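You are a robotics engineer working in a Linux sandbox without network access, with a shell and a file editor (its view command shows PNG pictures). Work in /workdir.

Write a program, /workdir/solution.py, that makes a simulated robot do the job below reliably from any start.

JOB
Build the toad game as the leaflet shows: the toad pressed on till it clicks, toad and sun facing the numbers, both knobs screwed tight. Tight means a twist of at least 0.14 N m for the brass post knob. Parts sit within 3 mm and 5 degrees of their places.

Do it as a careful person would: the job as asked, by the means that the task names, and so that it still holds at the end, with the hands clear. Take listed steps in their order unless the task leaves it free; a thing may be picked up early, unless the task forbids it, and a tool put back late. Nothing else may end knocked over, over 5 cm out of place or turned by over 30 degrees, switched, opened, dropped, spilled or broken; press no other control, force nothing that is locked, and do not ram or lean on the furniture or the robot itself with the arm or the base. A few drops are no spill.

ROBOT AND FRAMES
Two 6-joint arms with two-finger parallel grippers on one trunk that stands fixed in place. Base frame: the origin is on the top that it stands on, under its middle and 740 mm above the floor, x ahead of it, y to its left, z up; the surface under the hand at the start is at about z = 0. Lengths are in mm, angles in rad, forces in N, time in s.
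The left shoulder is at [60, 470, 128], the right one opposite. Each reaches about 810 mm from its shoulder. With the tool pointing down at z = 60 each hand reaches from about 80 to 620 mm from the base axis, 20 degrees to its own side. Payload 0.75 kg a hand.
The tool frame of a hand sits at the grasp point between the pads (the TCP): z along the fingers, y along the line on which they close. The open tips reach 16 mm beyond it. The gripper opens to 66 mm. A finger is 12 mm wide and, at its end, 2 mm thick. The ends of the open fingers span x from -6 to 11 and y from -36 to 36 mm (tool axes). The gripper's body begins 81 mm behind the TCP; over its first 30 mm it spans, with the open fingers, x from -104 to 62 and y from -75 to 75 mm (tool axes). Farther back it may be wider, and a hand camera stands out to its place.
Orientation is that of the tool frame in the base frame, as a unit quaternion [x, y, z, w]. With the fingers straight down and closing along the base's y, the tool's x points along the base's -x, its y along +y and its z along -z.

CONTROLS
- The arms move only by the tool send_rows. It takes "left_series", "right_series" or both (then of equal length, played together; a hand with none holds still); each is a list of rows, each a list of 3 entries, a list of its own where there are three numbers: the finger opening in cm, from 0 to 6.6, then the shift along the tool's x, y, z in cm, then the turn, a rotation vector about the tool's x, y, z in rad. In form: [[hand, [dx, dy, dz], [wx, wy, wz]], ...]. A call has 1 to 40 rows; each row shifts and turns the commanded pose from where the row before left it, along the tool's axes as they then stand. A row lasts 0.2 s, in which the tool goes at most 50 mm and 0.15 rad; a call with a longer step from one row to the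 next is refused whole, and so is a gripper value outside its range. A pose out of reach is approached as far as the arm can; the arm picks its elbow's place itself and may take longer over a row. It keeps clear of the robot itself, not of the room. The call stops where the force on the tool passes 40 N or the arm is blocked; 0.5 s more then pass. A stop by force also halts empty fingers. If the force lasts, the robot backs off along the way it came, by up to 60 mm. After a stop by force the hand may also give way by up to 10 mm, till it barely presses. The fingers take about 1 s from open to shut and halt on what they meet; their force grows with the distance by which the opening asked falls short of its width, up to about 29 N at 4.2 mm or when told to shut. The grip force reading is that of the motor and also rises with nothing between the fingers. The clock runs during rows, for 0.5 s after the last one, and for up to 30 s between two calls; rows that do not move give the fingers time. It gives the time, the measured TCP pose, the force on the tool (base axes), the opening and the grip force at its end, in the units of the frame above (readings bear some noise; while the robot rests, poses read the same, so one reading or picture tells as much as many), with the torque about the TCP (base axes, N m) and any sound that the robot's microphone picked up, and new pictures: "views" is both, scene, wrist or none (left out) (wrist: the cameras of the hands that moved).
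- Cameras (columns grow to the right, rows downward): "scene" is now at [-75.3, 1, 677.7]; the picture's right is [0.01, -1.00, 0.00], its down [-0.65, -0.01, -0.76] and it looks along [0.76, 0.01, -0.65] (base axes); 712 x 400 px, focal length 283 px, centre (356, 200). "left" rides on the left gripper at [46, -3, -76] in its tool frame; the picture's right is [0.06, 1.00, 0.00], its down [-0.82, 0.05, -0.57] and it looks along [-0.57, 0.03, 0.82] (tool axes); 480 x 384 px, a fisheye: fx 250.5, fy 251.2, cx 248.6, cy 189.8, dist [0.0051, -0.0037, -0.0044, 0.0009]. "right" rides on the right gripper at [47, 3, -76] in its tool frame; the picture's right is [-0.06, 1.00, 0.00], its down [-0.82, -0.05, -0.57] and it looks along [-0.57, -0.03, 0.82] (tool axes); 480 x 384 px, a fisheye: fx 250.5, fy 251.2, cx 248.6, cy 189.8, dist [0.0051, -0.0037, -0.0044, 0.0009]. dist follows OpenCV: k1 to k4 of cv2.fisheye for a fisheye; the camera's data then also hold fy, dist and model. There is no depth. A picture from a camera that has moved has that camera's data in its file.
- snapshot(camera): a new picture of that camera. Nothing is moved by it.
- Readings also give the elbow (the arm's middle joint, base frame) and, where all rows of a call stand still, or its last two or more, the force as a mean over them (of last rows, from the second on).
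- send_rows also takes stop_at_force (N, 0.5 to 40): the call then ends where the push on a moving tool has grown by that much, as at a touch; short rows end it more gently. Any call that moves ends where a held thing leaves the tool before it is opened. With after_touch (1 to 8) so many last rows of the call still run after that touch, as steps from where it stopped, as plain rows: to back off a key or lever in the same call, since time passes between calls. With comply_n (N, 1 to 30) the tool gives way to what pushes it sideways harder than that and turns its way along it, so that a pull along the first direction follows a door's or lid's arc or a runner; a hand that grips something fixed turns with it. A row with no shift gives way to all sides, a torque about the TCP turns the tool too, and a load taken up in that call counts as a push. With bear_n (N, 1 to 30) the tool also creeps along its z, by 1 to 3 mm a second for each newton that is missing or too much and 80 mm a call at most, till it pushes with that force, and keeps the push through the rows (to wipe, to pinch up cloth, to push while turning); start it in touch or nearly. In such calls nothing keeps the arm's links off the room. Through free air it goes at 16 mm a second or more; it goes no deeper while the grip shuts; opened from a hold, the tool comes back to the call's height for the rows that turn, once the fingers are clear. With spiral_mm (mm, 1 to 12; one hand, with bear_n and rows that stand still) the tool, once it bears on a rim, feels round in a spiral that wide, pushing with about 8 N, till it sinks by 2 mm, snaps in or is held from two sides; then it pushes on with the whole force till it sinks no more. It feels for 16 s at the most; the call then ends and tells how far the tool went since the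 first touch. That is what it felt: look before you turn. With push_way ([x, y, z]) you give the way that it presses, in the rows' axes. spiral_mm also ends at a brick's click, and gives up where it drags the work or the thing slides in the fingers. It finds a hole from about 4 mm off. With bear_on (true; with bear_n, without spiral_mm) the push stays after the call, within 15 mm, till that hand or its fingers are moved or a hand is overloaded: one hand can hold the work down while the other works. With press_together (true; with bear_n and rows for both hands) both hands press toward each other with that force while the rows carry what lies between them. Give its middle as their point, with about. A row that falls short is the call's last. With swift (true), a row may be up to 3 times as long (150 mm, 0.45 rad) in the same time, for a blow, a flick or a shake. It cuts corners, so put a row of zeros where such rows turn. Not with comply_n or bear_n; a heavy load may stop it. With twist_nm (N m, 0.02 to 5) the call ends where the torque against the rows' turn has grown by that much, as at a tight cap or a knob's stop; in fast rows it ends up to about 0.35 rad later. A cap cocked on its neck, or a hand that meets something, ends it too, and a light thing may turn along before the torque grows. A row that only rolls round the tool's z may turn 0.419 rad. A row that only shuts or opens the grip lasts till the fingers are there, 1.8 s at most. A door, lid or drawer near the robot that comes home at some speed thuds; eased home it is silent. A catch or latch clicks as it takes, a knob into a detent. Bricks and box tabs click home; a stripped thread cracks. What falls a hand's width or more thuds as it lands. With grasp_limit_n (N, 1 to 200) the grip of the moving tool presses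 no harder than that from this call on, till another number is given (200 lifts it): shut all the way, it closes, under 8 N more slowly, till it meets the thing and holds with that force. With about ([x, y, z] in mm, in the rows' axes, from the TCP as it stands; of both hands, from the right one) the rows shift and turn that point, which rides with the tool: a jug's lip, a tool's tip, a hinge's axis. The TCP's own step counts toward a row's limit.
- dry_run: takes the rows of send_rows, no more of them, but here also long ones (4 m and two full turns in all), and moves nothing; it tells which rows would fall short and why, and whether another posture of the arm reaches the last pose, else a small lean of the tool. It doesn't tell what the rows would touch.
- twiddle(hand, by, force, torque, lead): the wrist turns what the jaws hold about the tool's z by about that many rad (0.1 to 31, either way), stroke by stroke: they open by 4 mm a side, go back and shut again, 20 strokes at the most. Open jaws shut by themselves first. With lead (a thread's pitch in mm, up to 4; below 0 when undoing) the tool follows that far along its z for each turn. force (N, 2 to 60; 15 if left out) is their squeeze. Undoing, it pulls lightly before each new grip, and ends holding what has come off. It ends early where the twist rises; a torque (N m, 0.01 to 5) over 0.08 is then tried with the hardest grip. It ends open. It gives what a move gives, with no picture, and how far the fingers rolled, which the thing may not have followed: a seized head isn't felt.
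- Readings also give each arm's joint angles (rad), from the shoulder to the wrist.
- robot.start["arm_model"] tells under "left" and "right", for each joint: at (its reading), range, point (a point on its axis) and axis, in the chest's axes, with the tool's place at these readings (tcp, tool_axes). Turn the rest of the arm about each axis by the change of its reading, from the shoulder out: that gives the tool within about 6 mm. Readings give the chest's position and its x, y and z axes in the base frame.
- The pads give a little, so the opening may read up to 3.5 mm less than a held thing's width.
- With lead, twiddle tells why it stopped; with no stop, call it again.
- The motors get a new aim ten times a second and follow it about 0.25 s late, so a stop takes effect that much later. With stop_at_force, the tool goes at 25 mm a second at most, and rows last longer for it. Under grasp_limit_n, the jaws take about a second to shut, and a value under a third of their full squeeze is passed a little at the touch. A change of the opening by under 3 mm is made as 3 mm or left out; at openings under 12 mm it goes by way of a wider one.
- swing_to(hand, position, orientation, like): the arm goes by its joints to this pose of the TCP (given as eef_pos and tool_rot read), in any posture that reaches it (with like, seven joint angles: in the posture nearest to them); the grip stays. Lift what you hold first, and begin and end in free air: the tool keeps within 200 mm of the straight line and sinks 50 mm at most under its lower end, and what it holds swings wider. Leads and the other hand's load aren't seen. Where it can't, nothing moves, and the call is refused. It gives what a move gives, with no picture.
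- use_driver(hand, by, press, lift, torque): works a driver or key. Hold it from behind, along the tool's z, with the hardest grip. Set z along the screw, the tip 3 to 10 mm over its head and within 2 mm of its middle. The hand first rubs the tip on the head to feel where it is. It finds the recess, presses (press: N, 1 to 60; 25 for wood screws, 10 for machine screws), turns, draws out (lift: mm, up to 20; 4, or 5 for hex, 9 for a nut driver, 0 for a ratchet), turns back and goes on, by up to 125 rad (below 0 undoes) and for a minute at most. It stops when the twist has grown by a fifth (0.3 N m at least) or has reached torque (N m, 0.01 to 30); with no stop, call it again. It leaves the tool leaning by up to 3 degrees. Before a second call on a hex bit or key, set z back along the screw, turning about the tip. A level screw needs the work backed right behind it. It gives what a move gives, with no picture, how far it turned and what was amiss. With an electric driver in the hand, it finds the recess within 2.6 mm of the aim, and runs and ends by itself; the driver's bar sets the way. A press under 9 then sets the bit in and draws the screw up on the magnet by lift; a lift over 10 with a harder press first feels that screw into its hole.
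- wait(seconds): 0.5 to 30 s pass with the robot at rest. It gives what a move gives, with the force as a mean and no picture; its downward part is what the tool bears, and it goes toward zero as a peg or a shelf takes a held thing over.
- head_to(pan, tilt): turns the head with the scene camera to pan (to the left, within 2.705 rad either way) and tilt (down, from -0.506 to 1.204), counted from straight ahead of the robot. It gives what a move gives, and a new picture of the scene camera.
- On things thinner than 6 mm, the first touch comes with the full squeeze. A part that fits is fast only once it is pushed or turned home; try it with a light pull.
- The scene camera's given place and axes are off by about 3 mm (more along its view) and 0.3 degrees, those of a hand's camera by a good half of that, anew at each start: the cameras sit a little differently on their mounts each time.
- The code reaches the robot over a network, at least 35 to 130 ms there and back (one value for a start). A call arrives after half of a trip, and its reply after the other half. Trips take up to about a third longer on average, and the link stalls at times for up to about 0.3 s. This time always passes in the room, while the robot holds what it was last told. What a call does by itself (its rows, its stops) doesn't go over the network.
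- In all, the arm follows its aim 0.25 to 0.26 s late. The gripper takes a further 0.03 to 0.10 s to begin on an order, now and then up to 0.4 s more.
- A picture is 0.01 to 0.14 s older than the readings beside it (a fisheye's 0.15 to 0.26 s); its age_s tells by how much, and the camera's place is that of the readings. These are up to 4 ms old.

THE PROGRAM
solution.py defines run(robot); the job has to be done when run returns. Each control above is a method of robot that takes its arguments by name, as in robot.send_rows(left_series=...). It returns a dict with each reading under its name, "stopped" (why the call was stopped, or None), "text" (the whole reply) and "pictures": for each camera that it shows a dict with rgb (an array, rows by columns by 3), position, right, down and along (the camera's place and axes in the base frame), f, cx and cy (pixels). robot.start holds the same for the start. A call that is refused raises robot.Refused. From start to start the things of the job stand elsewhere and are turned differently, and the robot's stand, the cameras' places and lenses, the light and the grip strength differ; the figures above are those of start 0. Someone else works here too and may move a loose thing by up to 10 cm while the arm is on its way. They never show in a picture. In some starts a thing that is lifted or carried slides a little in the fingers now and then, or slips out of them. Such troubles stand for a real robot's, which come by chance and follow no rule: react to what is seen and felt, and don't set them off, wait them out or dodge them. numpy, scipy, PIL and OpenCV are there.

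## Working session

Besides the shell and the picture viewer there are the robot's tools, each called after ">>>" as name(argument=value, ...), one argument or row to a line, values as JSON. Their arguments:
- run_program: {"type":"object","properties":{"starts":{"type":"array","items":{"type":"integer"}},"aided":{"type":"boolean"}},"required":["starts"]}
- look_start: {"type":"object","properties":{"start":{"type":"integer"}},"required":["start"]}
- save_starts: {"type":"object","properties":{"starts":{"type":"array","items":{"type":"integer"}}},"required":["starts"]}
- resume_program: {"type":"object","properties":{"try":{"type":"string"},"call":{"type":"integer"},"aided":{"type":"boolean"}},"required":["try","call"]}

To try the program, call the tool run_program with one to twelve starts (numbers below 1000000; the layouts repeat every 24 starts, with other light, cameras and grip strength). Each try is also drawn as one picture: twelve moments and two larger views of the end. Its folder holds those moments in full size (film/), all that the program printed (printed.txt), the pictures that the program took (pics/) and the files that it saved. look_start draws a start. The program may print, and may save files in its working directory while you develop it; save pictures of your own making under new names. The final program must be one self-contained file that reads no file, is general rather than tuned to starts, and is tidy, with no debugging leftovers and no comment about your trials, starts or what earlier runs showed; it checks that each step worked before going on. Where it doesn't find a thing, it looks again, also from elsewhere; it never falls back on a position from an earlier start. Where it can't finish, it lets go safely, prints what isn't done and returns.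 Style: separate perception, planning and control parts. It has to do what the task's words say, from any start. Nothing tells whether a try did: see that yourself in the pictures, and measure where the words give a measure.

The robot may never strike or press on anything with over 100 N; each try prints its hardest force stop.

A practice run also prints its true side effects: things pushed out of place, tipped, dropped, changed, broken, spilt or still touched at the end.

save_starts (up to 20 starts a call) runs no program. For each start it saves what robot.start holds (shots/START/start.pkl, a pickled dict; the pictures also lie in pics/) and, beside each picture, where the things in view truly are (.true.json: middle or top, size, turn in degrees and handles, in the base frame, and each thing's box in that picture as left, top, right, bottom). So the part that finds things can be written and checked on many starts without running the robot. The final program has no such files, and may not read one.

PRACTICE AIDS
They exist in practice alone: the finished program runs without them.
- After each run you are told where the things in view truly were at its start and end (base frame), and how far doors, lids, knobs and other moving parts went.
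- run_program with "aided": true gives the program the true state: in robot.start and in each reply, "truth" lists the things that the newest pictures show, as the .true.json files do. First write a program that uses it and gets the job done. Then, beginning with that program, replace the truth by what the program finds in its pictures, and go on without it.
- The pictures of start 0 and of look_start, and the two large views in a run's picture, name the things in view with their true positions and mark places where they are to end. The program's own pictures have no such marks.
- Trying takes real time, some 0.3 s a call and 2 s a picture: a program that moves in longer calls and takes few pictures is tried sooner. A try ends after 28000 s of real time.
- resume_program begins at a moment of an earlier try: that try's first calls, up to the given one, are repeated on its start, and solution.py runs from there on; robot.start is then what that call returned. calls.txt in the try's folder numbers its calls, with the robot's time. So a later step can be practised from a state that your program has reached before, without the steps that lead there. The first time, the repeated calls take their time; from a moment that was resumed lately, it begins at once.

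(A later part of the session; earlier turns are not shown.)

```bash
cd /workdir; cat src/j_job.py src/f_planner.py
```

```text
# =============================================================================
# THE JOB
# =============================================================================
class Job:
    """The leaflet's steps in their order, each tried again when something goes wrong."""
    ATTEMPTS = 8

    def __init__(self, station, planner):
        self.scene, self.station, self.planner = station.scene, station, planner
        self.scout, self.hauler, self.fitter, self.fastener = (skills(station, planner) for skills in (Scout, Hauler, Fitter, Fastener))
        self.parts, self.site, self.unfastened = [], None, None
        self.open_places = {step.kind: list(step.places) for step in STEPS}

    def persist(self, action, *arguments):
        """Tries an action till it works; after each trouble the hands are taken clear first."""
        for attempt in range(self.ATTEMPTS):
            try:
                for arm in sorted(self.station.arms, key=lambda arm: arm.load is not None) if attempt else ():
                    self.fitter.withdraw(arm)
                return action(*arguments)
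            except Trouble as trouble:
                print(f"Trouble: {trouble}.")
        raise Trouble("there were too many troubles with one step")

    def survey(self):
        self.parts = self.scout.survey()
        self.site = self.planner.work_site()

    def set_cabinet(self):
        self.scout.check_table()
        self.hauler.place_cabinet(self.site)

    def choose(self, step):
        """The part and the place of a step that are easiest to bring together now."""
        def cost(pair):
            spot = Spot(base, base.T @ pair[1])
            return 0.0 if spot.seats(pair[0]) else Router(self.planner, pair[0], spot.T, step.lips[0]).cost()

        loose = [part for part in self.parts if part.kind == step.kind and not part.link.pinned]
        for part in loose:
            if part not in self.scene.things:
                self.scout.find_again(part)
        base = self.scene.one(step.base)
        pairs = list(itertools.product([part for part in loose if part.held] or loose, self.open_places[step.kind]))
        return min(pairs, key=cost) if len(pairs) > 1 else pairs[0]

    def put_in(self, step):
        """Puts one more part of a step into its place, unless it has dropped in there, and lets go of it."""
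        distance, angle = gap_between(self.scene.one("cabinet").T, self.site)
        if (distance > 25 or angle > 10 * DEG) and self.open_places["sun board"] and not any(arm.load for arm in self.station.arms):
            self.hauler.place_cabinet(self.site)
        part, place = self.choose(step)
        base, self.station.sounds = self.scene.one(step.base), ""
        spot = Spot(base, base.T @ place)
        if part.held or not spot.seats(part):
            spot = self.fitter.fetch(part, step, place)
            self.fitter.insert(part, spot, step.lips)
            if step.kind == "knob":
                self.fastener.start_knob(part, spot)
            else:
                self.fitter.let_go(part.carrier.arm, spot)
        if step.kind == "knob":
            self.fastener.thread(part, spot, spot.misses(part)[0, 2])
        else:
            self.fitter.check_seat(part, spot)
        self.unfastened = part, spot, place

    def build_in(self, step):
        """Builds in one more part of a step; a part that is in its place already only has to be made fast."""
        self.scout.check_table()
        if self.unfastened is None or self.unfastened[0] not in self.scene.things:
            self.unfastened = None
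            self.put_in(step)
        part, spot, place = self.unfastened
        if step.kind == "toad":
            self.fastener.press_toad(part)
        elif step.kind == "knob":
            self.fastener.screw(part, spot)
        self.open_places[step.kind] = [other for other in self.open_places[step.kind] if other is not place]
        self.unfastened = None

    def ferry(self, knob):
        """Takes a knob over the bare deck to the left arm's side, for later the boards stand in the way."""
        self.scout.check_table()
        if knob not in self.scene.things:
            self.scout.find_again(knob)
        self.fitter.fetch(knob, STEPS[-1], STEPS[-1].places[0])
        self.fitter.rest(knob, self.planner.free_spot(knob.carrier.arm))

    def take_step(self, step):
        if step.kind == "toad":
            knobs, shoulder = [part for part in self.parts if part.kind == "knob"], self.station.arms[1].linkage.shoulder
            self.persist(self.ferry, max(knobs, key=lambda knob: norm(knob.middle - shoulder)))
        while self.open_places[step.kind]:
            self.persist(self.build_in, step)

    def build(self):
        self.persist(self.survey)
        self.persist(self.set_cabinet)
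        for step in STEPS:
            self.take_step(step)

    def clear_hands(self):
        """Sets down what is held, and takes both arms aside."""
        for arm in self.station.arms:
            self.fitter.withdraw(arm)
            if arm.load is not None:
                self.fitter.rest(arm.load, self.planner.free_spot(arm))
        for arm in self.station.arms:
            self.fitter.park(arm)


def run(robot):
    station = Station(robot, Scene())
    job = Job(station, Planner(station.scene, station.arms))
    for action in (job.build, functools.partial(job.persist, job.clear_hands)):
        try:
            action()
        except Trouble as trouble:
            print(f"Stopped: {trouble}.")
    undone = [f"{len(places)} x {kind}" for kind, places in job.open_places.items() if places]
    print("Not done: " + ", ".join(undone) + "." if undone else "The toad game is built.")
def edge_information(view, item):
    """What a view would tell of an item's pose: 6 x 6, for shifts and for turns times its radius."""
    index, extent = view.edges(item)
    shape = item.shape
    sight = shape.point[index] - apply(inv(item.T), view.T[:3, 3])
    across = unit(np.cross(shape.direction[index], sight))
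    rows = np.c_[across, np.cross(shape.point[index] - shape.centre, across) / shape.radius]
    rows *= view.picture.focal[0] / np.linalg.norm(sight, axis=1)[:, None]
    return rows.T @ (rows * extent[:, None]) / 10


POST_OPENING, POST_RISE, BACK_OFF, LIFT = 44.0, 55.0, 50.0, 25.0


def glide(A, B, swing=None, spacing=12.0):
    """Upright poses from A to B; the yaw changes by `swing`, or else the short way."""
    swing = wrap(yaw_of(B) - yaw_of(A)) if swing is None else swing
    count = math.ceil(max(norm(B[:2, 3] - A[:2, 3]), 170 * abs(swing)) / spacing) + 1
    poses = turn(EZ, yaw_of(A) + np.linspace(0, swing, count))
    poses[:, :2, 3] = np.linspace(A[:2, 3], B[:2, 3], count)
    return poses


def leading(flags):
    """How many of the flags along the last axis are true before the first false one."""
    return np.cumprod(flags, axis=-1).sum(-1)


class Planner:
    """Chooses postures, paths and grasps for the arms among the things of the scene."""
    GAZE, PULL_COST = 17 * DEG, 3.0

    def __init__(self, scene, arms):
        self.scene, self.arms, self.random = scene, arms, np.random.default_rng(0)

    def other(self, arm):
        return self.arms[arm is self.arms[0]]

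    def obstacles(self, arm=None, without=(), later=()):
        """What stands on the table; with an arm, also the other arm and its load, now and in later postures."""
        placed = [(thing.shape, thing.T) for thing in self.scene.things if not thing.held and thing not in without]
        if arm is None:
            return Obstacles(placed)
        other = self.other(arm)
        figure = other.figure(without)
        return Obstacles(placed, np.vstack([np.c_[figure.centres(q), figure.radii] for q in (other.posture, *later)]))

    def path(self, arm, goal):
        figure, obstacles = arm.figure(), self.obstacles(arm)
        return plan_path(figure, obstacles, arm.posture, goal) if obstacles.clearance(figure, goal)[0] > -2 else None

    def rise(self, arm):
        """By how much a hand has to go straight up for what it holds to be clear."""
        heights, obstacles = span(LIFT, 85, 5), self.obstacles()
        load = apply(arm.load.T, shape_balls(arm.load.shape)[:, :3])
        gaps = obstacles.gaps(load + heights[:, None, None] * EZ, 0.0).min(1)
        return heights[np.argmax(np.minimum(gaps, 7))]

    def roll_room(self, arm, thing, opening):
        """How far a hand that is round a thing can turn back, and on, about its own axis."""
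        angles = span(0, 5.6, 0.1)[:, None] * [-1, 1]
        postures = np.tile(arm.posture_for(moved(arm.T, 12 * EZ)), (angles.size, 1))
        postures[:, 5] += arm.linkage.signs[5] * angles.T.ravel()
        free = self.obstacles(arm, [thing]).clearance(Figure(arm.linkage, opening), postures) > 6
        return 0.1 * np.maximum(leading((free & (np.abs(postures[:, 5]) < 2.65)).reshape(2, -1)[:, 1:]), 1)

    def has_room(self, arm, T):
        """Whether an arm gets to a pose without touching anything but with its load."""
        posture = arm.posture_for(T)
        within = np.all((posture > JOINT_LOW - 0.05) & (posture < JOINT_HIGH + 0.05))
        return within and self.obstacles().clearance(Figure(arm.linkage, arm.opening), posture)[0] > -1.5

    def gazes(self, arm, target, distances, lowest_deg, later=()):
        """Postures, clear of everything, in which the hand's camera has a point in the open part of its picture."""
        cameras = combos(pose(position=target), turns(EZ, 24), turns(EY, 13, 90 + lowest_deg, 180), turns(EZ, 30),
                         slide(-EZ, distances), turn(EX, -self.GAZE))
        postures = arm.linkage.joints(cameras @ inv(arm.mount.T))
        postures = postures[np.isfinite(postures).all(1) & (np.abs(postures[:, 3]) < 1.5)]
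        postures = postures[self.random.permutation(len(postures))[:500]]
        return postures[self.obstacles(arm, later=later).clearance(arm.figure(), postures) > 22]

    def viewpoint(self, arm, things, distances, lowest_deg, unlike=(), known=0.0, tries=30):
        """The posture from which the arm's camera tells most of some things, with a bonus for differing from others."""
        postures = self.gazes(arm, np.mean([thing.middle for thing in things], axis=0), distances, lowest_deg)
        if not len(postures):
            return None
        costs = joint_distance(postures, arm.posture) / 500
        if len(unlike):
            costs = -np.min([np.linalg.norm(postures - q, axis=1) for q in unlike], axis=0) * 3
        order = np.argsort(costs[:4 * tries])[:tries]
        items = self.scene.things + self.other(arm).items()

        def gain(posture):
            view = View(arm.picture, [Link(arm.linkage.tool(posture)), arm.mount], items, arm.blind())
            return np.mean([np.linalg.slogdet(np.eye(6) + known + edge_information(view, thing))[1] for thing in things]) / 2

        return postures[max(order, key=lambda k: gain(postures[k]) - costs[k])]

    def watch_post(self, arm, thing, target, views, later=()):
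        """The posture, on another side of a point than earlier views, from which the arm's camera adds most to them about a thing."""
        near = 85 + thing.shape.radius * 0.7
        choices = (self.gazes(arm, target, near + np.add(extra, (0, 30, 70)), 15, later) for extra in (0, 90, 180))
        postures = next((choice for choice in choices if len(choice) > 3), None)
        if postures is None:
            return None
        sides = unit(apply(arm.linkage.tool(postures), [arm.mount.T[:3, 3]])[:, 0] - target)
        likeness = np.max([sides @ unit(view.T[:3, 3] - target) for view in views], axis=0)
        postures = postures[likeness <= max(math.cos(30 * DEG), np.sort(likeness)[:8].max())]
        postures = postures[np.argsort(joint_distance(postures[:150], arm.posture))[:50]]
        known = sum(edge_information(view, thing) for view in views)
        items = self.scene.things + self.other(arm).items()

        def gain(posture):
            view = View(arm.picture, [Link(arm.linkage.tool(posture)), arm.mount], items, arm.blind())
            blur = np.trace(np.linalg.inv(np.eye(6) + known + edge_information(view, thing)))
            return -math.log(blur) - joint_distance(posture, arm.posture) / 700

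        return max(postures, key=gain)

    def outlook(self, arm, points):
        """The posture from which the arm's camera sees most of many points of the ground."""
        postures = self.gazes(arm, points.mean(0), (210, 260, 310), 50)[:24]
        items = self.scene.things + self.other(arm).items()

        def seen(posture):
            view = View(arm.picture, [Link(arm.linkage.tool(posture)), arm.mount], items, arm.blind())
            return np.mean(view.shows_well(points)) - joint_distance(posture, arm.posture) / 8000

        return max(postures, key=seen, default=None)

    def press_post(self, toad):
        """The arm, and the tool's pose on the toad, with which the fingertips best press on its back."""
        tools = pinches(shift(z=44), (90, 270), (-30, -20, 20, 30)) @ shift(z=-7)
        tools, obstacles, options = tools[tools[:, 1, 2] < 0], self.obstacles(without=[toad]), []
        for arm in self.arms:
            postures = arm.linkage.joints(np.array([toad.T @ shift(z=height) @ tools for height in (0, 35)]))
            usable = np.isfinite(postures).all(axis=(0, 2)) & (obstacles.clearance(Figure(arm.linkage, 24), postures[0]) > 4)
            costs = strain(postures).max(0) + joint_distance(postures[0], arm.posture) / 200
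            options += [(cost, arm, tool) for cost, tool in zip(costs[usable], tools[usable])]
        if not options:
            raise Trouble("no hand gets at the toad's back")
        return min(options, key=lambda option: option[0])[1:]

    def free_spot(self, arm):
        """A near spot of the bare table, with room all round, on which an arm can set its load down."""
        shape, obstacles = arm.load.shape, self.obstacles(arm)
        laid = shape.laid(pose(arm.load.T[:3, :3])[None])[0]
        poses = combos(grid_poses(*TABLE, 25), flat(0, 0, yaw_of(laid)) if tilt_of(laid) < 10 * DEG else laid)
        postures = arm.linkage.joints(moved(poses, LIFT * EZ) @ inv(arm.load.in_hand))
        room = obstacles.gaps(apply(poses, shape_balls(shape)[:, :3]), 0.0, table=-np.inf).min(1)
        merits = room + np.minimum(obstacles.clearance(arm.figure(), postures), 15) - joint_distance(postures, arm.posture) / 100 - strain(postures)
        return Spot(None, poses[np.argmax(np.nan_to_num(merits, nan=-np.inf))])

    def work_site(self):
        """Where the arms reach all of the cabinet: between the trays, its back to the robot, as near as there is room."""
        y = np.mean([tray.T[1, 3] for tray in self.scene.all("board tray", "deck tray")])
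        poses = np.array([flat(x, y, math.pi / 2) for x in span(430, 470, 5)])
        return poses[np.argmax(np.r_[self.crowding(poses[:-1]) <= 12, True])]

    def crowding(self, poses):
        """For poses of the cabinet: how far it would push into the trays, and three times that for other things."""
        worst = np.zeros(len(poses))
        for thing in self.scene.things:
            if thing.kind != "cabinet" and thing.carrier is None:
                tray = thing.kind in FURNITURE
                points = apply(thing.T, shape_balls(thing.shape)[:, :3] if thing.kind in SMALL else thing.shape.point[::3])
                points = points[(points[:, 2] < STUD_Z) & (np.abs(points[:, 1] - poses[0, 1, 3]) < 300)]
                if len(points):
                    inside = np.min(SHAPES["cabinet"].high[:2] - np.abs(apply(inv(poses), points)[..., :2]), axis=2).max(1)
                    worst += np.maximum(inside + 2, 0) if tray else 3 * np.maximum(inside + 8, 0)
        return worst

    def cabinet_tracks(self, goal):
        """Tracks along which the cabinet may slide to a goal: to a spot with room, round there, and on; by their cost."""
        start, options = self.scene.one("cabinet").T, []
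        short = wrap(yaw_of(goal) - yaw_of(start))
        swings = (short, short - math.copysign(2 * math.pi, short))[:1 + (abs(short) > 140 * DEG)]
        for swing, spot in itertools.product(swings, [start, goal, *grid_poses((0, 120), (-45, 45), 15) @ goal]):
            first, last = (flat(*spot[:2, 3], yaw_of(T)) for T in (start, goal))
            track = np.vstack([glide(start, first), glide(first, last, swing)[1:], glide(last, goal)[1:]])
            options.append((self.crowding(track[::2]).max() + 0.25 * len(track) + 0.03 * spot[0, 3], track))
        return sorted(options, key=lambda option: option[0])

    def post_grips(self, track):
        """Grips on two posts, one for each arm, with which the cabinet can go farthest along a track; and how far."""
        cabinet, choices = self.scene.one("cabinet"), []
        grips = pinches([shift(*post, POST_Z - 20) for post in POSTS], (0, 90, 180, 270), (0, 20, -20, 35, -35))
        carried = [thing for thing in self.scene.things if cabinet.link in thing.chain]
        others, own = self.obstacles(without=carried), Obstacles([(thing.shape, track[0] @ inv(cabinet.T) @ thing.T) for thing in carried])
        for arm in self.arms:
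            figure, tools = Figure(arm.linkage, POST_OPENING), track[None] @ grips[:, None]
            postures, above = (arm.linkage.joints(moved(tools, height * EZ)) for height in (0, POST_RISE))
            steady = np.abs(np.diff(postures, axis=1, prepend=postures[:, :1])).max(2) < 0.35
            steady[:, 0] &= np.minimum(own.clearance(figure, postures[:, 0]), own.clearance(figure, above[:, 0])) > 3
            counts = leading(steady & np.isfinite(above).all(2))
            counts = [leading(others.clearance(figure, q[:count]) > 6) for q, count in zip(postures, counts)]
            choices.append([(count, grip, figure.centres(q[:count]), figure.radii) for count, grip, q in zip(counts, grips, postures) if count > 1])
        best, most = (0, None), 0
        pairs = sorted(itertools.product(*choices), key=lambda pair: -min(pair[0][0], pair[1][0]))
        for (count_a, grip_a, balls_a, radii), (count_b, grip_b, balls_b, _) in pairs:
            lean = 0.5 * (grip_a[2, 2] + grip_b[2, 2] + 2) / (1 - math.cos(20 * DEG))
            if min(count_a, count_b) - lean > most and norm(grip_a[:2, 3] - grip_b[:2, 3]) > 100:
                count = leading([np.min(cdist(a, b) - radii - radii[:, None]) > 12 for a, b in zip(balls_a, balls_b)])
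                if count - lean > most:
                    best, most = (count, (grip_a, grip_b)), count - lean
        return best

    def pulls_along(self, track):
        """The pulls, each a stretch and its grips, that take the cabinet along a track; None if it would get stuck."""
        count, grips = self.post_grips(track)
        if count == len(track):
            return [(track, grips)]
        later = self.pulls_along(track[count - 1:]) if count > 3 else None
        return later and [(track[:count], grips), *later]

    def next_pull(self, goal):
        """The first pull on the cabinet's best way to a goal."""
        best, least = None, math.inf
        for cost, track in self.cabinet_tracks(goal):
            if cost + self.PULL_COST * (best is not None and len(best) - 1) > least:
                break
            pulls = self.pulls_along(track)
            if pulls and cost + self.PULL_COST * len(pulls) < least:
                best, least = pulls, cost + self.PULL_COST * len(pulls)
        if best is None:
            raise Trouble("there is no way to slide the cabinet to its place")
        return best[0]
```

```bash
cd /workdir; cat src/g_routes.py; cat src/d_scene.py
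```

```text
Grasp = collections.namedtuple("Grasp", "pose width gape cost")
Hold = collections.namedtuple("Hold", "arm grasp cost")
Route = collections.namedtuple("Route", "cost hold way target taker", defaults=[None])


def pinches(places, yaws_deg, tilts_deg):
    """Tool poses that pinch from above at places: the line of closing is y turned by a yaw, and the hand leans about it."""
    return combos(places, turn(EZ, np.multiply(yaws_deg, DEG)), turn(EY, math.pi + np.multiply(tilts_deg, DEG)), shift(*-PAD))


def board_pinches(shape):
    """Pinches on a board's faces, along its upper and lower edge, and across it for when it lies flat."""
    yaws = (0, 180)[:3 - len(shape.symmetries)]
    reach = shape.high[0] - 17
    for x in np.linspace(-reach, reach, 9):
        top = 200 - shape.hit(np.array([x, 0, 200.0]), -EZ[None])[0]
        yield pinches(shift(x, 0, top - 12), yaws, span(-75, 75, 15)), 6.0, 20.0, abs(x) / 80
        yield pinches(shift(x, 0, 12), yaws, span(90, 270, 30)), 6.0, 20.0, abs(x) / 80 + 1
        if top < 56 and abs(x) < 1 or top < 41:
            for face in SIGNS:
                lying = shift(x, 4.5 * face, top / 2) @ turn(EX, -face * math.pi / 2)
                yield pinches(lying, yaws, (0, 20, -20)), top, 16.0, abs(x) / 40 + 2


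def part_pinches(kind):
    """Families of pinches on a thing: poses, width, spare opening, cost."""
    if kind == "deck":
        for z, cost in ((17.2, 0), (19, 1.5)):
            yield pinches(shift(0, 30, z), (0, 180), span(-30, 30, 7.5)), 14.0, 18.0, cost
    elif kind == "toad":
        for z, cost in ((11.5, 0), (14, 0.3)):
            for skew in (0, 12, -12, 24, -24):
                yield pinches(shift(z=z), (90 + skew, 270 + skew), span(-40, 40, 10)), 45.2, 20.0, cost + abs(skew) / 8
    elif kind == "wheel":
        for z, roll, cost in ((11, 0, 0), (13, 0, 0.5), (15, 0, 1.5), (14, 12, 2.5), (14, -12, 2.5)):
            yield pinches(shift(z=z) @ turn(EX, roll * DEG), 0, span(-40, 40, 10)), 21.6, 18.0, cost
        yield pinches(shift(z=WHEEL_HUB_Z) @ turn(EX, math.pi / 4) @ shift(z=11), (0, 180), span(-20, 20, 10)), 2.8, 13.0, 2
    elif kind == "knob":
        for z, spare, cost in ((9.5, 16, 0), (11.5, 16, 0.5), (13.5, 9, 3), (15, 9, 6)):
            yield pinches(shift(z=z), 0, span(-50, 50, 10)) @ shift(PAD[0]), 25.4, spare, cost
        yield pinches(shift(z=5), 0, span(60, 300, 30)), 25.4, 16.0, 2
        yield pinches(shift(z=9.3) @ turn(EX, math.pi / 2), (0, 180), (0, 30, -30)), 18.7, 16.0, 3
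    elif kind == "bridge":
        yield pinches(shift(z=33), 0, span(-50, 50, 10)), 11.8, 18.0, 0
        for roll in (15, -15, 28, -28, 40, -40):
            yield pinches(shift(z=33) @ turn(EX, roll * DEG), 0, span(-30, 30, 15)), 12.0, 18.0, (roll / 15) ** 2
        for side, back in itertools.product(SIGNS, (2.5, 5.5)):
            foot = shift(26 * side, 0, 6.4)
            yield combos(foot, turns(EY, 20), pinches(shift(z=back), 0, 0)), 14.7, 16.0, 1.5 + back / 5
            yield combos(foot, turns(EZ, 45, -45, 45), turns(EX, 15, -150, 150), pinches(shift(z=back), 90, 0)), 14.7, 14.0, 1.5 + back / 5
    else:
        yield from board_pinches(SHAPES[kind])


@functools.cache
def grasps_of(kind):
    """The ways to take a thing, but for its symmetries, in which the open hand gets to it untouched."""
    grasps, shape = [], SHAPES[kind]
    for poses, width, spare, cost in part_pinches(kind):
        gape = min(width + spare, OPEN)
        balls = np.vstack([BODY_BALLS, finger_balls(width + (8 if kind == "toad" else 3))])
        for T in poses:
            if min(np.min(shape.depth(apply(T @ shift(z=-back), balls[:, :3])) - balls[:, 3]) for back in (0, 10, 20)) > -0.5:
                grasps.append(Grasp(T, width, gape, cost))
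    return grasps


def strain(postures):
    """How awkward postures are: near the joints' ends, or stretched out."""
    room = np.minimum(postures - JOINT_LOW, JOINT_HIGH - postures)
    return np.sum(np.exp(-room / 0.12), axis=-1) + 3 * np.exp(-room[..., 2] / 0.25)


def awkwardness(kind, grasp):
    """How ill a grasp suits the fitting of an upright thing."""
    lever, lean = norm(apply(grasp.pose, PAD)[:2]), math.acos(np.clip(-grasp.pose[2, 2], -1, 1))
    if kind == "knob":
        return 0.0 if lean < 7 * DEG and norm(apply(grasp.pose, PAD * EZ)[:2]) < 3 else math.inf
    return lever / 12 * (kind != "deck") + (lean / (25 * DEG)) ** 2


def hindrance(kind, grasp):
    """How ill a grasp suits a further leg; it is worst if a small thing cannot be set down with it."""
    tips = finger_balls(grasp.gape)
    grounded = np.min(apply(grasp.pose, tips[:, :3])[:, 2] - tips[:, 3]) < 0.6 or grasp.pose[2, 2] > -0.4
    return 4 * (1 + grasp.pose[2, 2]) + 12 * (grounded and kind in SMALL)


class Router:
    """Finds the cheapest way of a thing to its goal: in one hand, by way of a resting place, or from hand to hand."""
    REST_COST, HANDOVER_COST, DETOUR_COST = 7.0, 7.0, 14.0

    def __init__(self, planner, thing, goal, depth):
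        self.planner, self.thing, self.goal, self.depth = planner, thing, goal, depth
        self.arms, self.obstacles = planner.arms, planner.obstacles(without=[thing])
        self.grasps = list(grasps_of(thing.kind))
        if thing.held:
            width = thing.carrier.width
            self.grasps.append(Grasp(inv(thing.in_hand), width, min(width + 14, OPEN), 0.0))
        self.poses = np.array([grasp.pose for grasp in self.grasps])
        self.symmetries = np.array(thing.shape.symmetries)
        self.takes = np.array([grasp.cost for grasp in self.grasps])
        self.retakes = np.where(np.arange(len(self.grasps)) < len(grasps_of(thing.kind)), self.takes, np.inf)

    def holds(self, T, rise, checked=True):
        """For the thing at a pose, by arm and grasp: what it costs to be there, and which symmetry does best."""
        tools = combos(T, self.symmetries, self.poses)
        gapes = np.tile([grasp.gape for grasp in self.grasps], len(self.symmetries))
        costs = np.full((2, len(tools)), np.inf)
        down = np.flatnonzero(tools[:, 2, 2] < -0.4)
        stages = np.array([tools[down], tools[down] @ shift(z=-BACK_OFF), moved(tools[down], rise * EZ)])
        for arm, cost in zip(self.arms, costs):
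            postures = arm.linkage.joints(stages)
            sound = np.abs(postures - postures[0]).max(axis=(0, 2)) < 0.8
            cost[down[sound]] = strain(postures[:, sound]).max(0) + 2 * (1 + tools[down[sound], 2, 2])
            for gape in set(gapes[down[sound]]) if checked else ():
                figure, mine = Figure(arm.linkage, gape), sound & (gapes[down] == gape)
                gaps = self.obstacles.gaps(figure.centres(postures[0, mine]), figure.radii)
                tips = figure.radii < 2.6
                gap = np.minimum(gaps[:, tips].min(1) + 0.5, gaps[:, ~tips].min(1))
                gap[gap > 0] = np.minimum(gap[gap > 0], self.obstacles.clearance(figure, postures[1, mine][gap > 0]) - 2)
                cost[down[mine]] += np.where(gap > 1, 5 * np.exp(-gap / 2.5), np.inf)
        costs = costs.reshape(2, len(self.symmetries), -1)
        return costs.min(1), costs.argmin(1)

    def hold(self, a, g, symmetry=0, cost=0.0):
        grasp = self.grasps[g]
        return Hold(self.arms[a], grasp._replace(pose=self.symmetries[symmetry] @ grasp.pose), cost)

    def rests(self):
        """Upright poses on flat ground with room all round."""
        shape, xs, ys, cell, poses = self.thing.shape, (290, 660), (-400, 400), 2.5, []
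        if self.thing.kind not in SMALL:
            return []
        grid = grid_poses(xs, ys, cell)[:, :3, 3]
        grid[:, 2] = self.planner.scene.ground(grid)[0]
        heights = self.obstacles.floor(grid).reshape(len(span(*xs, cell)), -1)
        level = (ndimage.morphological_gradient(heights, 2) < 1) & (np.abs(heights - grid[:, 2].reshape(heights.shape)) < 1)
        distances = cell * ndimage.distance_transform_edt(np.pad(level, 1))[1:-1, 1:-1]
        for yaw in np.eye(4)[None] if self.thing.kind == "knob" else turns(EZ, 45, 0, 359 / min(len(shape.symmetries), 2)):
            outline = np.unique(np.round(apply(yaw, shape_balls(shape)[:, :3])[:, :2] / cell).astype(int), axis=0)
            room = np.min([np.roll(distances, -offset, (0, 1)) for offset in outline], axis=0).ravel()
            spots = grid[room > 4][np.argsort((np.abs(grid[:, 1]) + grid[:, 0] - 4 * np.minimum(room, 14))[room > 4])]
            while len(spots):
                poses.append(moved(yaw, spots[0]))
                spots = spots[np.linalg.norm(spots - spots[0], axis=1) > 10 + 0.12 * abs(spots[0, 1]) + 24 * (spots[0, 2] < 30)]
        return poses

    def by_rest(self, starts, ends):
        """By arm and grasp: the cost of going on by way of a resting place, and that place."""
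        def onward(T, checked):
            costs, symmetries = self.holds(T, LIFT, checked)
            return costs + self.REST_COST + np.min(costs + self.retakes + ends), symmetries

        best, places = np.full(ends.shape, np.inf), np.zeros((*ends.shape, 4, 4))
        hopes = [(np.min(starts + onward(T, False)[0]), T) for T in self.rests()]
        for hope, T in sorted(hopes, key=lambda pair: pair[0])[:60]:
            if hope >= np.min(starts + best):
                break
            costs, symmetries = onward(T, True)
            better = costs < best
            best[better], places[better] = costs[better], T @ self.symmetries[symmetries[better]]
        return best, places

    def apart(self, giver, taker):
        """Whether two hands can hold the thing together, and each can back off."""
        def balls(grasp):
            hand = np.vstack([BODY_BALLS, finger_balls(grasp.gape), finger_balls(grasp.width)[:16]])
            return apply(grasp.pose, hand[:, :3]), hand[:, 3], grasp.pose[:3, 2]

        (a, radii, way_a), (b, _, way_b) = balls(giver), balls(taker)
        needed = (radii + np.minimum(radii, 7))[:, None] + radii + np.minimum(radii, 7)
        return all(np.all(cdist(a - back_a * way_a, b - back_b * way_b) > needed) for back_a, back_b in ((0, 0), (25, 0), (0, 25)))

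    def meeting(self, giver, taker):
        """The cost and the pose at which the thing best passes from one hold to the other."""
        spins = np.array([pose(R) for R in Rotation.random(500, random_state=0).as_matrix()])
        spots = [shift(x, y, z) for x in (390, 470) for y in (-90, 0, 90) for z in (200, 270)]
        poses = combos(spots, np.vstack([turns(EZ, 10), spins]), shift(*-self.thing.shape.centre))
        costs, postures, figures = np.zeros(len(poses)), [], []
        for hold in (giver, taker):
            tools = poses @ hold.grasp.pose
            q = hold.arm.linkage.joints(np.array([tools, tools @ shift(z=-BACK_OFF)]))
            sound = np.abs(q[0] - q[1]).max(1) < 0.6
            costs += np.where(sound, strain(q).max(0) + 1.5 * (1 + tools[:, 2, 2]) + 0.4 * np.abs(q[0, :, 3]), np.inf)
            postures.append(q)
            figures.append(Figure(hold.arm.linkage, hold.grasp.gape, self.thing.shape, inv(hold.grasp.pose)))
        costs += poses[:, 2, 3] / 200
        for k in np.argsort(costs)[:40]:
            if costs[k] < np.inf and all(self.obstacles.clearance(figure, q[:, k]).min() > 25 for figure, q in zip(figures, postures)):
                a, b = (figure.centres(q[0, k])[:len(UPPER_BALLS) + len(FOREARM_BALLS)] for figure, q in zip(figures, postures))
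                if cdist(a, b).min() > 110:
                    return costs[k] / 2, poses[k]
        return np.inf, None

    def by_handover(self, starts, symmetries, ends):
        pairs = [(starts[a, i] + ends[1 - a, j], a, i, j) for a in (0, 1)
                 for i in np.flatnonzero(starts[a] < np.inf) for j in np.flatnonzero(ends[1 - a] < np.inf)]
        best, tried = Route(np.inf, None, None, None), 0
        for cost, a, i, j in sorted(pairs)[:6000]:
            if cost + self.HANDOVER_COST + 2 > best.cost or tried > 30:
                break
            giver = self.hold(a, i, symmetries[a, i])
            for taker in (self.hold(1 - a, j, k) for k in range(0, len(self.symmetries), len(self.symmetries) // 9 + 1)):
                if self.apart(giver.grasp, taker.grasp):
                    tried += 1
                    extra, T = self.meeting(giver, taker)
                    if cost + self.HANDOVER_COST + extra < best.cost:
                        best = Route(cost + self.HANDOVER_COST + extra, giver, "hand over", T, taker)
        return best

    def route(self, last_way=None):
        """The hold to begin with and what to do with it next: fit the thing, rest it or hand it over."""
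        thing = self.thing
        if thing.held:
            starts, symmetries = np.full((2, len(self.grasps)), np.inf), np.zeros((2, len(self.grasps)), int)
            starts[self.arms.index(thing.carrier.arm), -1] = 0
        else:
            starts, symmetries = self.holds(thing.T, LIFT)
            starts += self.takes
        ends, turned = self.holds(self.goal, self.depth + 15)
        ends += [awkwardness(thing.kind, grasp) for grasp in self.grasps]

        def cheapest(way, costs, targets):
            a, g = np.unravel_index(np.argmin(starts + costs), costs.shape)
            return Route(starts[a, g] + costs[a, g], self.hold(a, g, symmetries[a, g]), way, targets[a, g])

        routes = [cheapest("fit", ends, self.goal @ self.symmetries[turned])]
        if routes[0].cost > starts.min() + ends.min() + self.REST_COST:
            onward = self.DETOUR_COST + np.array([hindrance(thing.kind, grasp) for grasp in self.grasps])
            detours = np.minimum(ends, onward + np.minimum(ends.min(1, keepdims=True), self.DETOUR_COST))
            routes.append(cheapest("rest", *self.by_rest(starts, detours)))
            routes.append(self.by_handover(starts, symmetries, (ends if last_way == "hand over" else detours) + self.retakes))
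        best = min(routes, key=lambda route: route.cost)
        if best.cost == np.inf:
            raise Trouble(f"there is no way to bring the {thing.kind} to its place")
        return best

    def cost(self):
        try:
            return self.route().cost
        except Trouble:
            return math.inf
# How far a fit may move a thing: mm along and degrees about its own axes.
FLAT = ((30, 30, 0.02), (0.01, 0.01, 15))
SETTLED = ((2.5, 2.5, 0.02), (0.01, 0.01, 1.5))
SEATED = ((0.5, 0.5, 0.15), (0.15, 0.15, 0.25))
THREADED = ((0.15, 0.15, 1.5), 0.02)
RESTING, LEANING, FAST = (4.0, 5.0), (2.5, 2.0), (0.02, 0.02)
FURNITURE = ("cabinet", "board tray", "deck tray")
SMALL = ("toad", "wheel", "bridge", "knob")
# Ranges of x and y: the table, and where each small thing is looked for first.
TABLE = np.array([(120.0, 760.0), (-600.0, 600.0)])
HAUNTS = {"bridge": ((500, 740), (130, 520)), **dict.fromkeys(("toad", "wheel", "knob"), ((420, 720), (-550, -110)))}


@functools.cache
def lies_of(kind, fallen):
    """The poses in which a thing may lie on a spot: upright, or in any way."""
    shape = SHAPES[kind]
    stances = turns(EX, 15, -90, 90) if kind in RACKS else np.eye(4) if kind == "deck" else shape.stances()
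    stances = stances if fallen or kind == "bridge" else np.eye(4)
    yaws = np.eye(4) if kind == "knob" and not fallen else turns(EZ, 10 if kind in SMALL else 5)
    return combos(slide(EZ, (0, DECK_REST_Z - TRAY_Z) if kind == "deck" else 0), shape.laid(combos(yaws, stances)))


class Grip:
    """What carries a held thing: the pads of a hand, between which it may slide and turn a little; a board only in their plane."""

    def __init__(self, arm):
        self.arm, self.link, self.width = arm, Link(shift(*PAD)), arm.opening
        self.play = ((2.5, 0.5, 2.5), (1.2, 4.0, 1.2))

    def square_up(self, thing):
        """Lays a board that is pinched by its faces flat against the pads."""
        T = shift(*-PAD) @ thing.in_hand
        if thing.kind in RACKS and abs(T[1, 1]) > 0.9:
            T = pose(rotation(np.cross(T[:3, 1] * np.sign(T[1, 1]), EY))) @ T
            self.link.set(shift(*PAD))
            thing.link.set(moved(T, -T[1, 3] * EY))
            self.play = ((2.5, 0.8, 2.5), (0.3, 4.0, 0.3))

    def renew(self):
        """From now on the thing may sit otherwise in the fingers than earlier views show it."""
        self.link = copy.copy(self.link)

    @property
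    def chain(self):
        return self.arm.chain + [self.link]

    @property
    def free(self):
        return {self.link: self.play, **self.arm.free}


class Thing:
    """A thing of the job; its link leads from what carries it: the base, another thing or a grip."""

    def __init__(self, kind, T=np.eye(4), carrier=None):
        self.kind, self.shape = kind, SHAPES[kind]
        self.link, self.carrier, self.looseness = Link(T), carrier, SETTLED

    @property
    def chain(self):
        return ([] if self.carrier is None else self.carrier.chain) + [self.link]

    @property
    def T(self):
        return chain_pose(self.chain)

    @property
    def middle(self):
        return apply(self.T, self.shape.centre)

    @property
    def free(self):
        return {self.link: self.looseness, **({} if self.carrier is None else self.carrier.free)}

    @property
    def held(self):
        return isinstance(self.carrier, Grip)

    @property
    def in_hand(self):
        """The pose of a held thing in the tool's frame."""
        return self.carrier.link.T @ self.link.T

    def as_now(self):
        """The thing as a picture shows it: if it is held, a twin that stays behind when the arm moves on."""
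        if not self.held:
            return self
        twin = copy.copy(self)
        twin.carrier = copy.copy(self.carrier)
        twin.carrier.arm = copy.copy(self.carrier.arm)
        return twin

    def put(self, T):
        self.link.set(inv(chain_pose(self.chain[:-1])) @ T)

    def pass_to(self, carrier, looseness):
        T, self.carrier, self.looseness = self.T, carrier, looseness
        self.put(T)

    def pin(self, spot):
        """Takes the thing as built in on a spot."""
        self.carrier, self.looseness = spot.base, SEATED
        self.put(spot.T)
        self.link.pinned = True


class Spot:
    """A pose for a thing, which goes along with the thing that it is on."""

    def __init__(self, base, T):
        self.base, self.place = base, T if base is None else inv(base.T) @ T

    @property
    def T(self):
        return self.place if self.base is None else self.base.T @ self.place

    def tool(self, thing, height, aside=np.zeros(3)):
        """The tool's pose that has a held thing at a height over this pose."""
        return self.T @ shift(*aside + height * EZ) @ inv(thing.in_hand)

    def misses(self, thing):
        """Where a thing's marks are, counted from where they should be."""
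        marks = thing.shape.marks
        return min((apply(inv(self.T) @ thing.T @ S, marks) - marks for S in thing.shape.symmetries), key=norm)

    def seats(self, thing):
        """Whether a thing sits here; a knob does so as soon as it stands on its stud."""
        return bool(np.all(np.abs(self.misses(thing)) < ((6, 6, 12) if thing.kind == "knob" else (3.5, 3.5, 3))))


def grid_poses(xs, ys, step):
    return combos(slide(EX, span(*xs, step)), slide(EY, span(*ys, step)))


class Scene:
    """What is known of the things on the table."""

    def __init__(self):
        self.things = []

    def all(self, *kinds):
        return [thing for thing in self.things if thing.kind in kinds]

    def one(self, kind):
        return self.all(kind)[0]

    def forget(self, thing):
        """Takes a thing as lost; its pose stays that at which it was last."""
        thing.pass_to(None, RESTING)
        self.things = [other for other in self.things if other is not thing]

    def balance(self, view):
        """Takes the colour of the bare table as the picture's white, if enough of it shows."""
        points = grid_poses((100, 690), (-560, 560), 16)[:, :3, 3] + 0.5 * EZ
        colours = lookup(view.picture.rgb, view.pixels(points[view.in_sight(points)])).astype(float) + 2
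        red, blue = np.log(colours[:, 0] / colours[:, 1]), np.log(colours[:, 2] / colours[:, 1])
        colours = colours[(np.abs(red - 0.11) < 0.14) & (np.abs(blue + 0.22) < 0.14) & (colours[:, 1] > 80)]
        if len(colours) >= 25:
            view.picture.white = np.median(colours / colours[:, 1:2], axis=0) * np.percentile(colours[:, 1], 60)

    @staticmethod
    def evidence(views, thing):
        """How well the views bear out a thing's pose: the shares of its edges and of its colours."""
        matches = [EdgeMatch(view, thing) for view in views]
        for match in matches:
            match.seek(2)
        shares, areas = np.transpose([view.colour_share(thing) for view in views])
        plain = thing.kind in ("leaflet", "board tray", "deck tray")
        return support(matches), 1.0 if plain else shares @ areas / (areas.sum() + 5)

    def locate(self, thing, views, poses, looseness=FLAT, keep=4, **options):
        """Puts a thing at the best of many poses (base frame), fitted to the views; returns the evidence for it."""
        for view in views:
            view.items = view.others(thing) + [thing.as_now()]
        trials = []
        for T in best_poses(views, thing, poses, keep, **options):
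            thing.put(T)
            fit([(view, thing) for view in views], {thing.link: looseness}, COARSE_FIT[1:])
            thing.link.accept(looseness)
            trials.append((self.evidence(views, thing), thing.link.home))
        evidence, T = max(trials, key=lambda trial: trial[0][0] + 0.6 * trial[0][1])
        thing.link.set(T)
        return evidence

    def find_in_hand(self, thing, views):
        """Finds a thing that may have slid or turned in the fingers: a little, by much, or also out of their plane."""
        start = thing.link.T
        trials = [(self.evidence(views, thing)[0] + 0.08, start)]
        for mm, deg, step, twist in ((12, 30, 3, 0), (30, 90, 3, 0), (9, 30, 6, 42))[:2 + (thing.kind in SMALL)]:
            spins = turns(EZ, 7 * deg / 30, -deg, deg) if thing.kind == "toad" and not twist else np.eye(4)
            slides = combos(slide(EX, span(-mm, mm, 3)), slide(EZ, span(-mm, mm, 3)), turns(EY, step, -deg, deg),
                            turns(EX, 7, -twist, twist), turns(EZ, 14, -twist, twist))
            edges, _ = self.locate(thing, views, combos(chain_pose(thing.carrier.chain), slides, start, spins), (1.5, 2.0))
            trials.append((edges, thing.link.T))
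            if max(trial[0] for trial in trials) > 0.66:
                break
        best = max(trials, key=lambda trial: trial[0])[1]
        thing.link.set(best)
        if best is not start:
            thing.carrier.square_up(thing)

    def find_near(self, thing, view):
        """Finds a large thing again that may have been moved: a little, or else by much; returns whether it was found."""
        start = thing.T
        for mm, deg, step in ((30, 15, 6), (130, 70, 8)):
            if self.locate(thing, [view], combos(start, grid_poses((-mm, mm), (-mm, mm), step), turns(EZ, step / 2, -deg, deg)))[0] > 0.55:
                return True
        thing.put(start)
        return False

    def ground(self, points):
        """The height of the flat surface that lies on top at each point, and the thing that it belongs to."""
        heights, owners = np.zeros(len(points)), np.full(len(points), None)
        for thing in self.all(*FURNITURE, "deck"):
            local, slab = apply(inv(thing.T), points), thing.shape.solids[0].corners
            top = thing.T[2, 3] + slab[:, 2].max()
            over = np.all(np.abs(local[:, :2]) < slab[:, :2].max(0), axis=1) & (heights < top) & (not thing.held)
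            heights[over], owners[over] = top, thing
        return heights, owners

    def spots(self, xs, ys, step):
        """Points of the ground within a rectangle on which nothing known stands, and the leaflet does not lie."""
        points = grid_poses(xs, ys, step)[:, :3, 3]
        points[:, 2] = self.ground(points)[0]
        for thing in self.things:
            height, room = (0, 18) if thing.kind == "leaflet" else (9, 2)
            points = points[thing.shape.depth(apply(inv(thing.T), points + height * EZ)) > room]
        return points

    def perches(self, thing):
        """Poses off the ground in which a lost thing may be: about where it was last, or in or on its places."""
        step, centre = next(step for step in STEPS if step.kind == thing.kind), thing.shape.centre
        seeds = np.vstack([thing.T[None], combos(self.one(step.base).T, step.places, slide(EZ, span(0, step.lips[0], 4)))])
        return combos(grid_poses((-12, 12), (-12, 12), 6), seeds, shift(*centre), turns(EX, 8, -24, 24), turns(EY, 6, -18, 18),
                      turns(EZ, 6, -12, 12), shift(*-centre))

    def search(self, thing, views, spots, fallen):
        """Looks for a thing at many spots, in each way that it may lie; if it is found, it joins the scene."""
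        colour = collections.Counter(thing.shape.skin_colour).most_common(1)[0][0]
        middles, hints, last = spots + min(thing.shape.centre[2], 12) * EZ, np.zeros(len(spots)), thing.T
        for view in views:
            near = cv2.dilate(view.picture.colour_map(colour), np.ones((25, 25) if thing.kind == "bridge" else (7, 7), np.uint8))
            hints += lookup(near, view.pixels(middles)) * view.in_sight(middles)
        lies = lies_of(thing.kind, fallen)
        spots = spots[np.argsort(-hints)[:min(np.sum(hints > 0.4), 600000 // len(lies))]]
        searches = [(combos([pose(position=spot) for spot in spots], lies), dict(keep=20, cell=60))][:len(spots)]
        trials = []
        for poses, options in searches + ([(self.perches(thing), dict(keep=8))] if fallen else []):
            edges, colours = self.locate(thing, views, poses, RESTING, **options)
            trials += [(edges + 0.6 * colours, thing.T)] if edges > 0.62 and colours > 0.45 else []
        thing.put(max(trials, key=lambda trial: trial[0])[1] if trials else last)
        if trials:
            self.set_down(thing)
            self.things.append(thing)
        for view in views:
            view.items = view.others(thing) + ([thing] if trials else [])
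        return bool(trials)

    def set_down(self, thing):
        """Lets a thing rest on what lies under it: quite flat, if it nearly is."""
        heights, owners = self.ground(thing.middle[None])
        level = tilt_of(thing.T) < 3 * DEG and abs(thing.T[2, 3] - heights[0]) < 2.5
        if level:
            thing.put(flat(*thing.T[:2, 3], yaw_of(thing.T), heights[0]))
        thing.pass_to(owners[0], SETTLED if level else LEANING)

    def find_large_things(self, view):
        """Finds the cabinet, the deck, the trays and the leaflet in a view of the whole table."""
        def find(kind, *factors):
            thing = Thing(kind)
            edges, colours = self.locate(thing, [view], combos(*factors), keep=6)
            if edges < 0.55 or colours < 0.35:
                raise Trouble(f"the {kind} was not found")
            self.things.append(thing)
            return thing

        self.things = []
        find("cabinet", grid_poses((380, 640), (-160, 160), 9), turns(EZ, 5))
        deck = find("deck", grid_poses((360, 600), (-450, -150), 8), turns(EZ, 5), shift(z=DECK_REST_Z))
        tray = find("deck tray", deck.T, grid_poses((-12, 12), (-68, -32), 4), turns(EZ, 2, -6, 6), shift(z=-DECK_REST_Z))
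        deck.pass_to(tray, SETTLED)
        find("leaflet", grid_poses((130, 260), (-220, 220), 7), turns(EZ, 3, 60, 120))
        tray = find("full board tray", grid_poses((420, 600), (180, 440), 7), turns(EZ, 4, 40, 140))
        tray.kind, tray.shape = "board tray", SHAPES["board tray"]
        boards = [Thing(kind, shift(0, y, TRAY_Z), tray) for kind, ys in RACKS.items() for y in ys]
        self.things += boards
        view.items += boards

    @staticmethod
    def orient(view, landmark, link, reach_deg):
        """Turns a link of the view's camera, which may be off by some degrees, till a landmark fits."""
        camera, start, trials = view.T, link.T, []
        pan, roll = span(-reach_deg, reach_deg, 0.6) * DEG, span(-reach_deg, reach_deg, 1.5) * DEG
        poses = combos(camera, turn(EX, pan), turn(EY, pan), turn(EZ, roll), inv(camera) @ landmark.T)
        before = chain_pose(view.chain[:view.chain.index(link)])
        for T in best_poses([view], landmark, poses, keep=4, blur=2.2):
            link.T = inv(before) @ landmark.T @ inv(T) @ before @ start
            trials.append((support(fit([(view, landmark)], {link: (15, reach_deg)}, COARSE_FIT)), link.T))
            link.T = start
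        quality, link.T = max(trials, key=lambda trial: trial[0])
        return quality

    def sightings(self, views, reach=520):
        """The pairs of a view and a thing that lies near enough before its camera."""
        pairs = []
        for view in views:
            for thing in (item for item in view.items if isinstance(item, Thing) and item.kind != "leaflet"):
                local = apply(inv(view.T), thing.middle)
                near = view.picture.lens is None or norm(local) < min(reach, 12 * thing.shape.radius)
                if near and local[2] > -thing.shape.radius:
                    pairs.append((view, thing))
        return pairs

    def refine(self, views, spreads=FINE_FIT, loose=()):
        """Fits the cameras and the things in sight to the views; `loose` frees more links, or frees them more."""
        sightings, free = self.sightings(views), {}
        for owner in [*views, *(thing for _, thing in sightings)]:
            free.update(owner.free)
        matches = fit(sightings, {**free, **dict(loose)}, spreads)
        for _, thing in sightings:
            for link, looseness in thing.free.items():
                link.accept(looseness)
        return matches
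```

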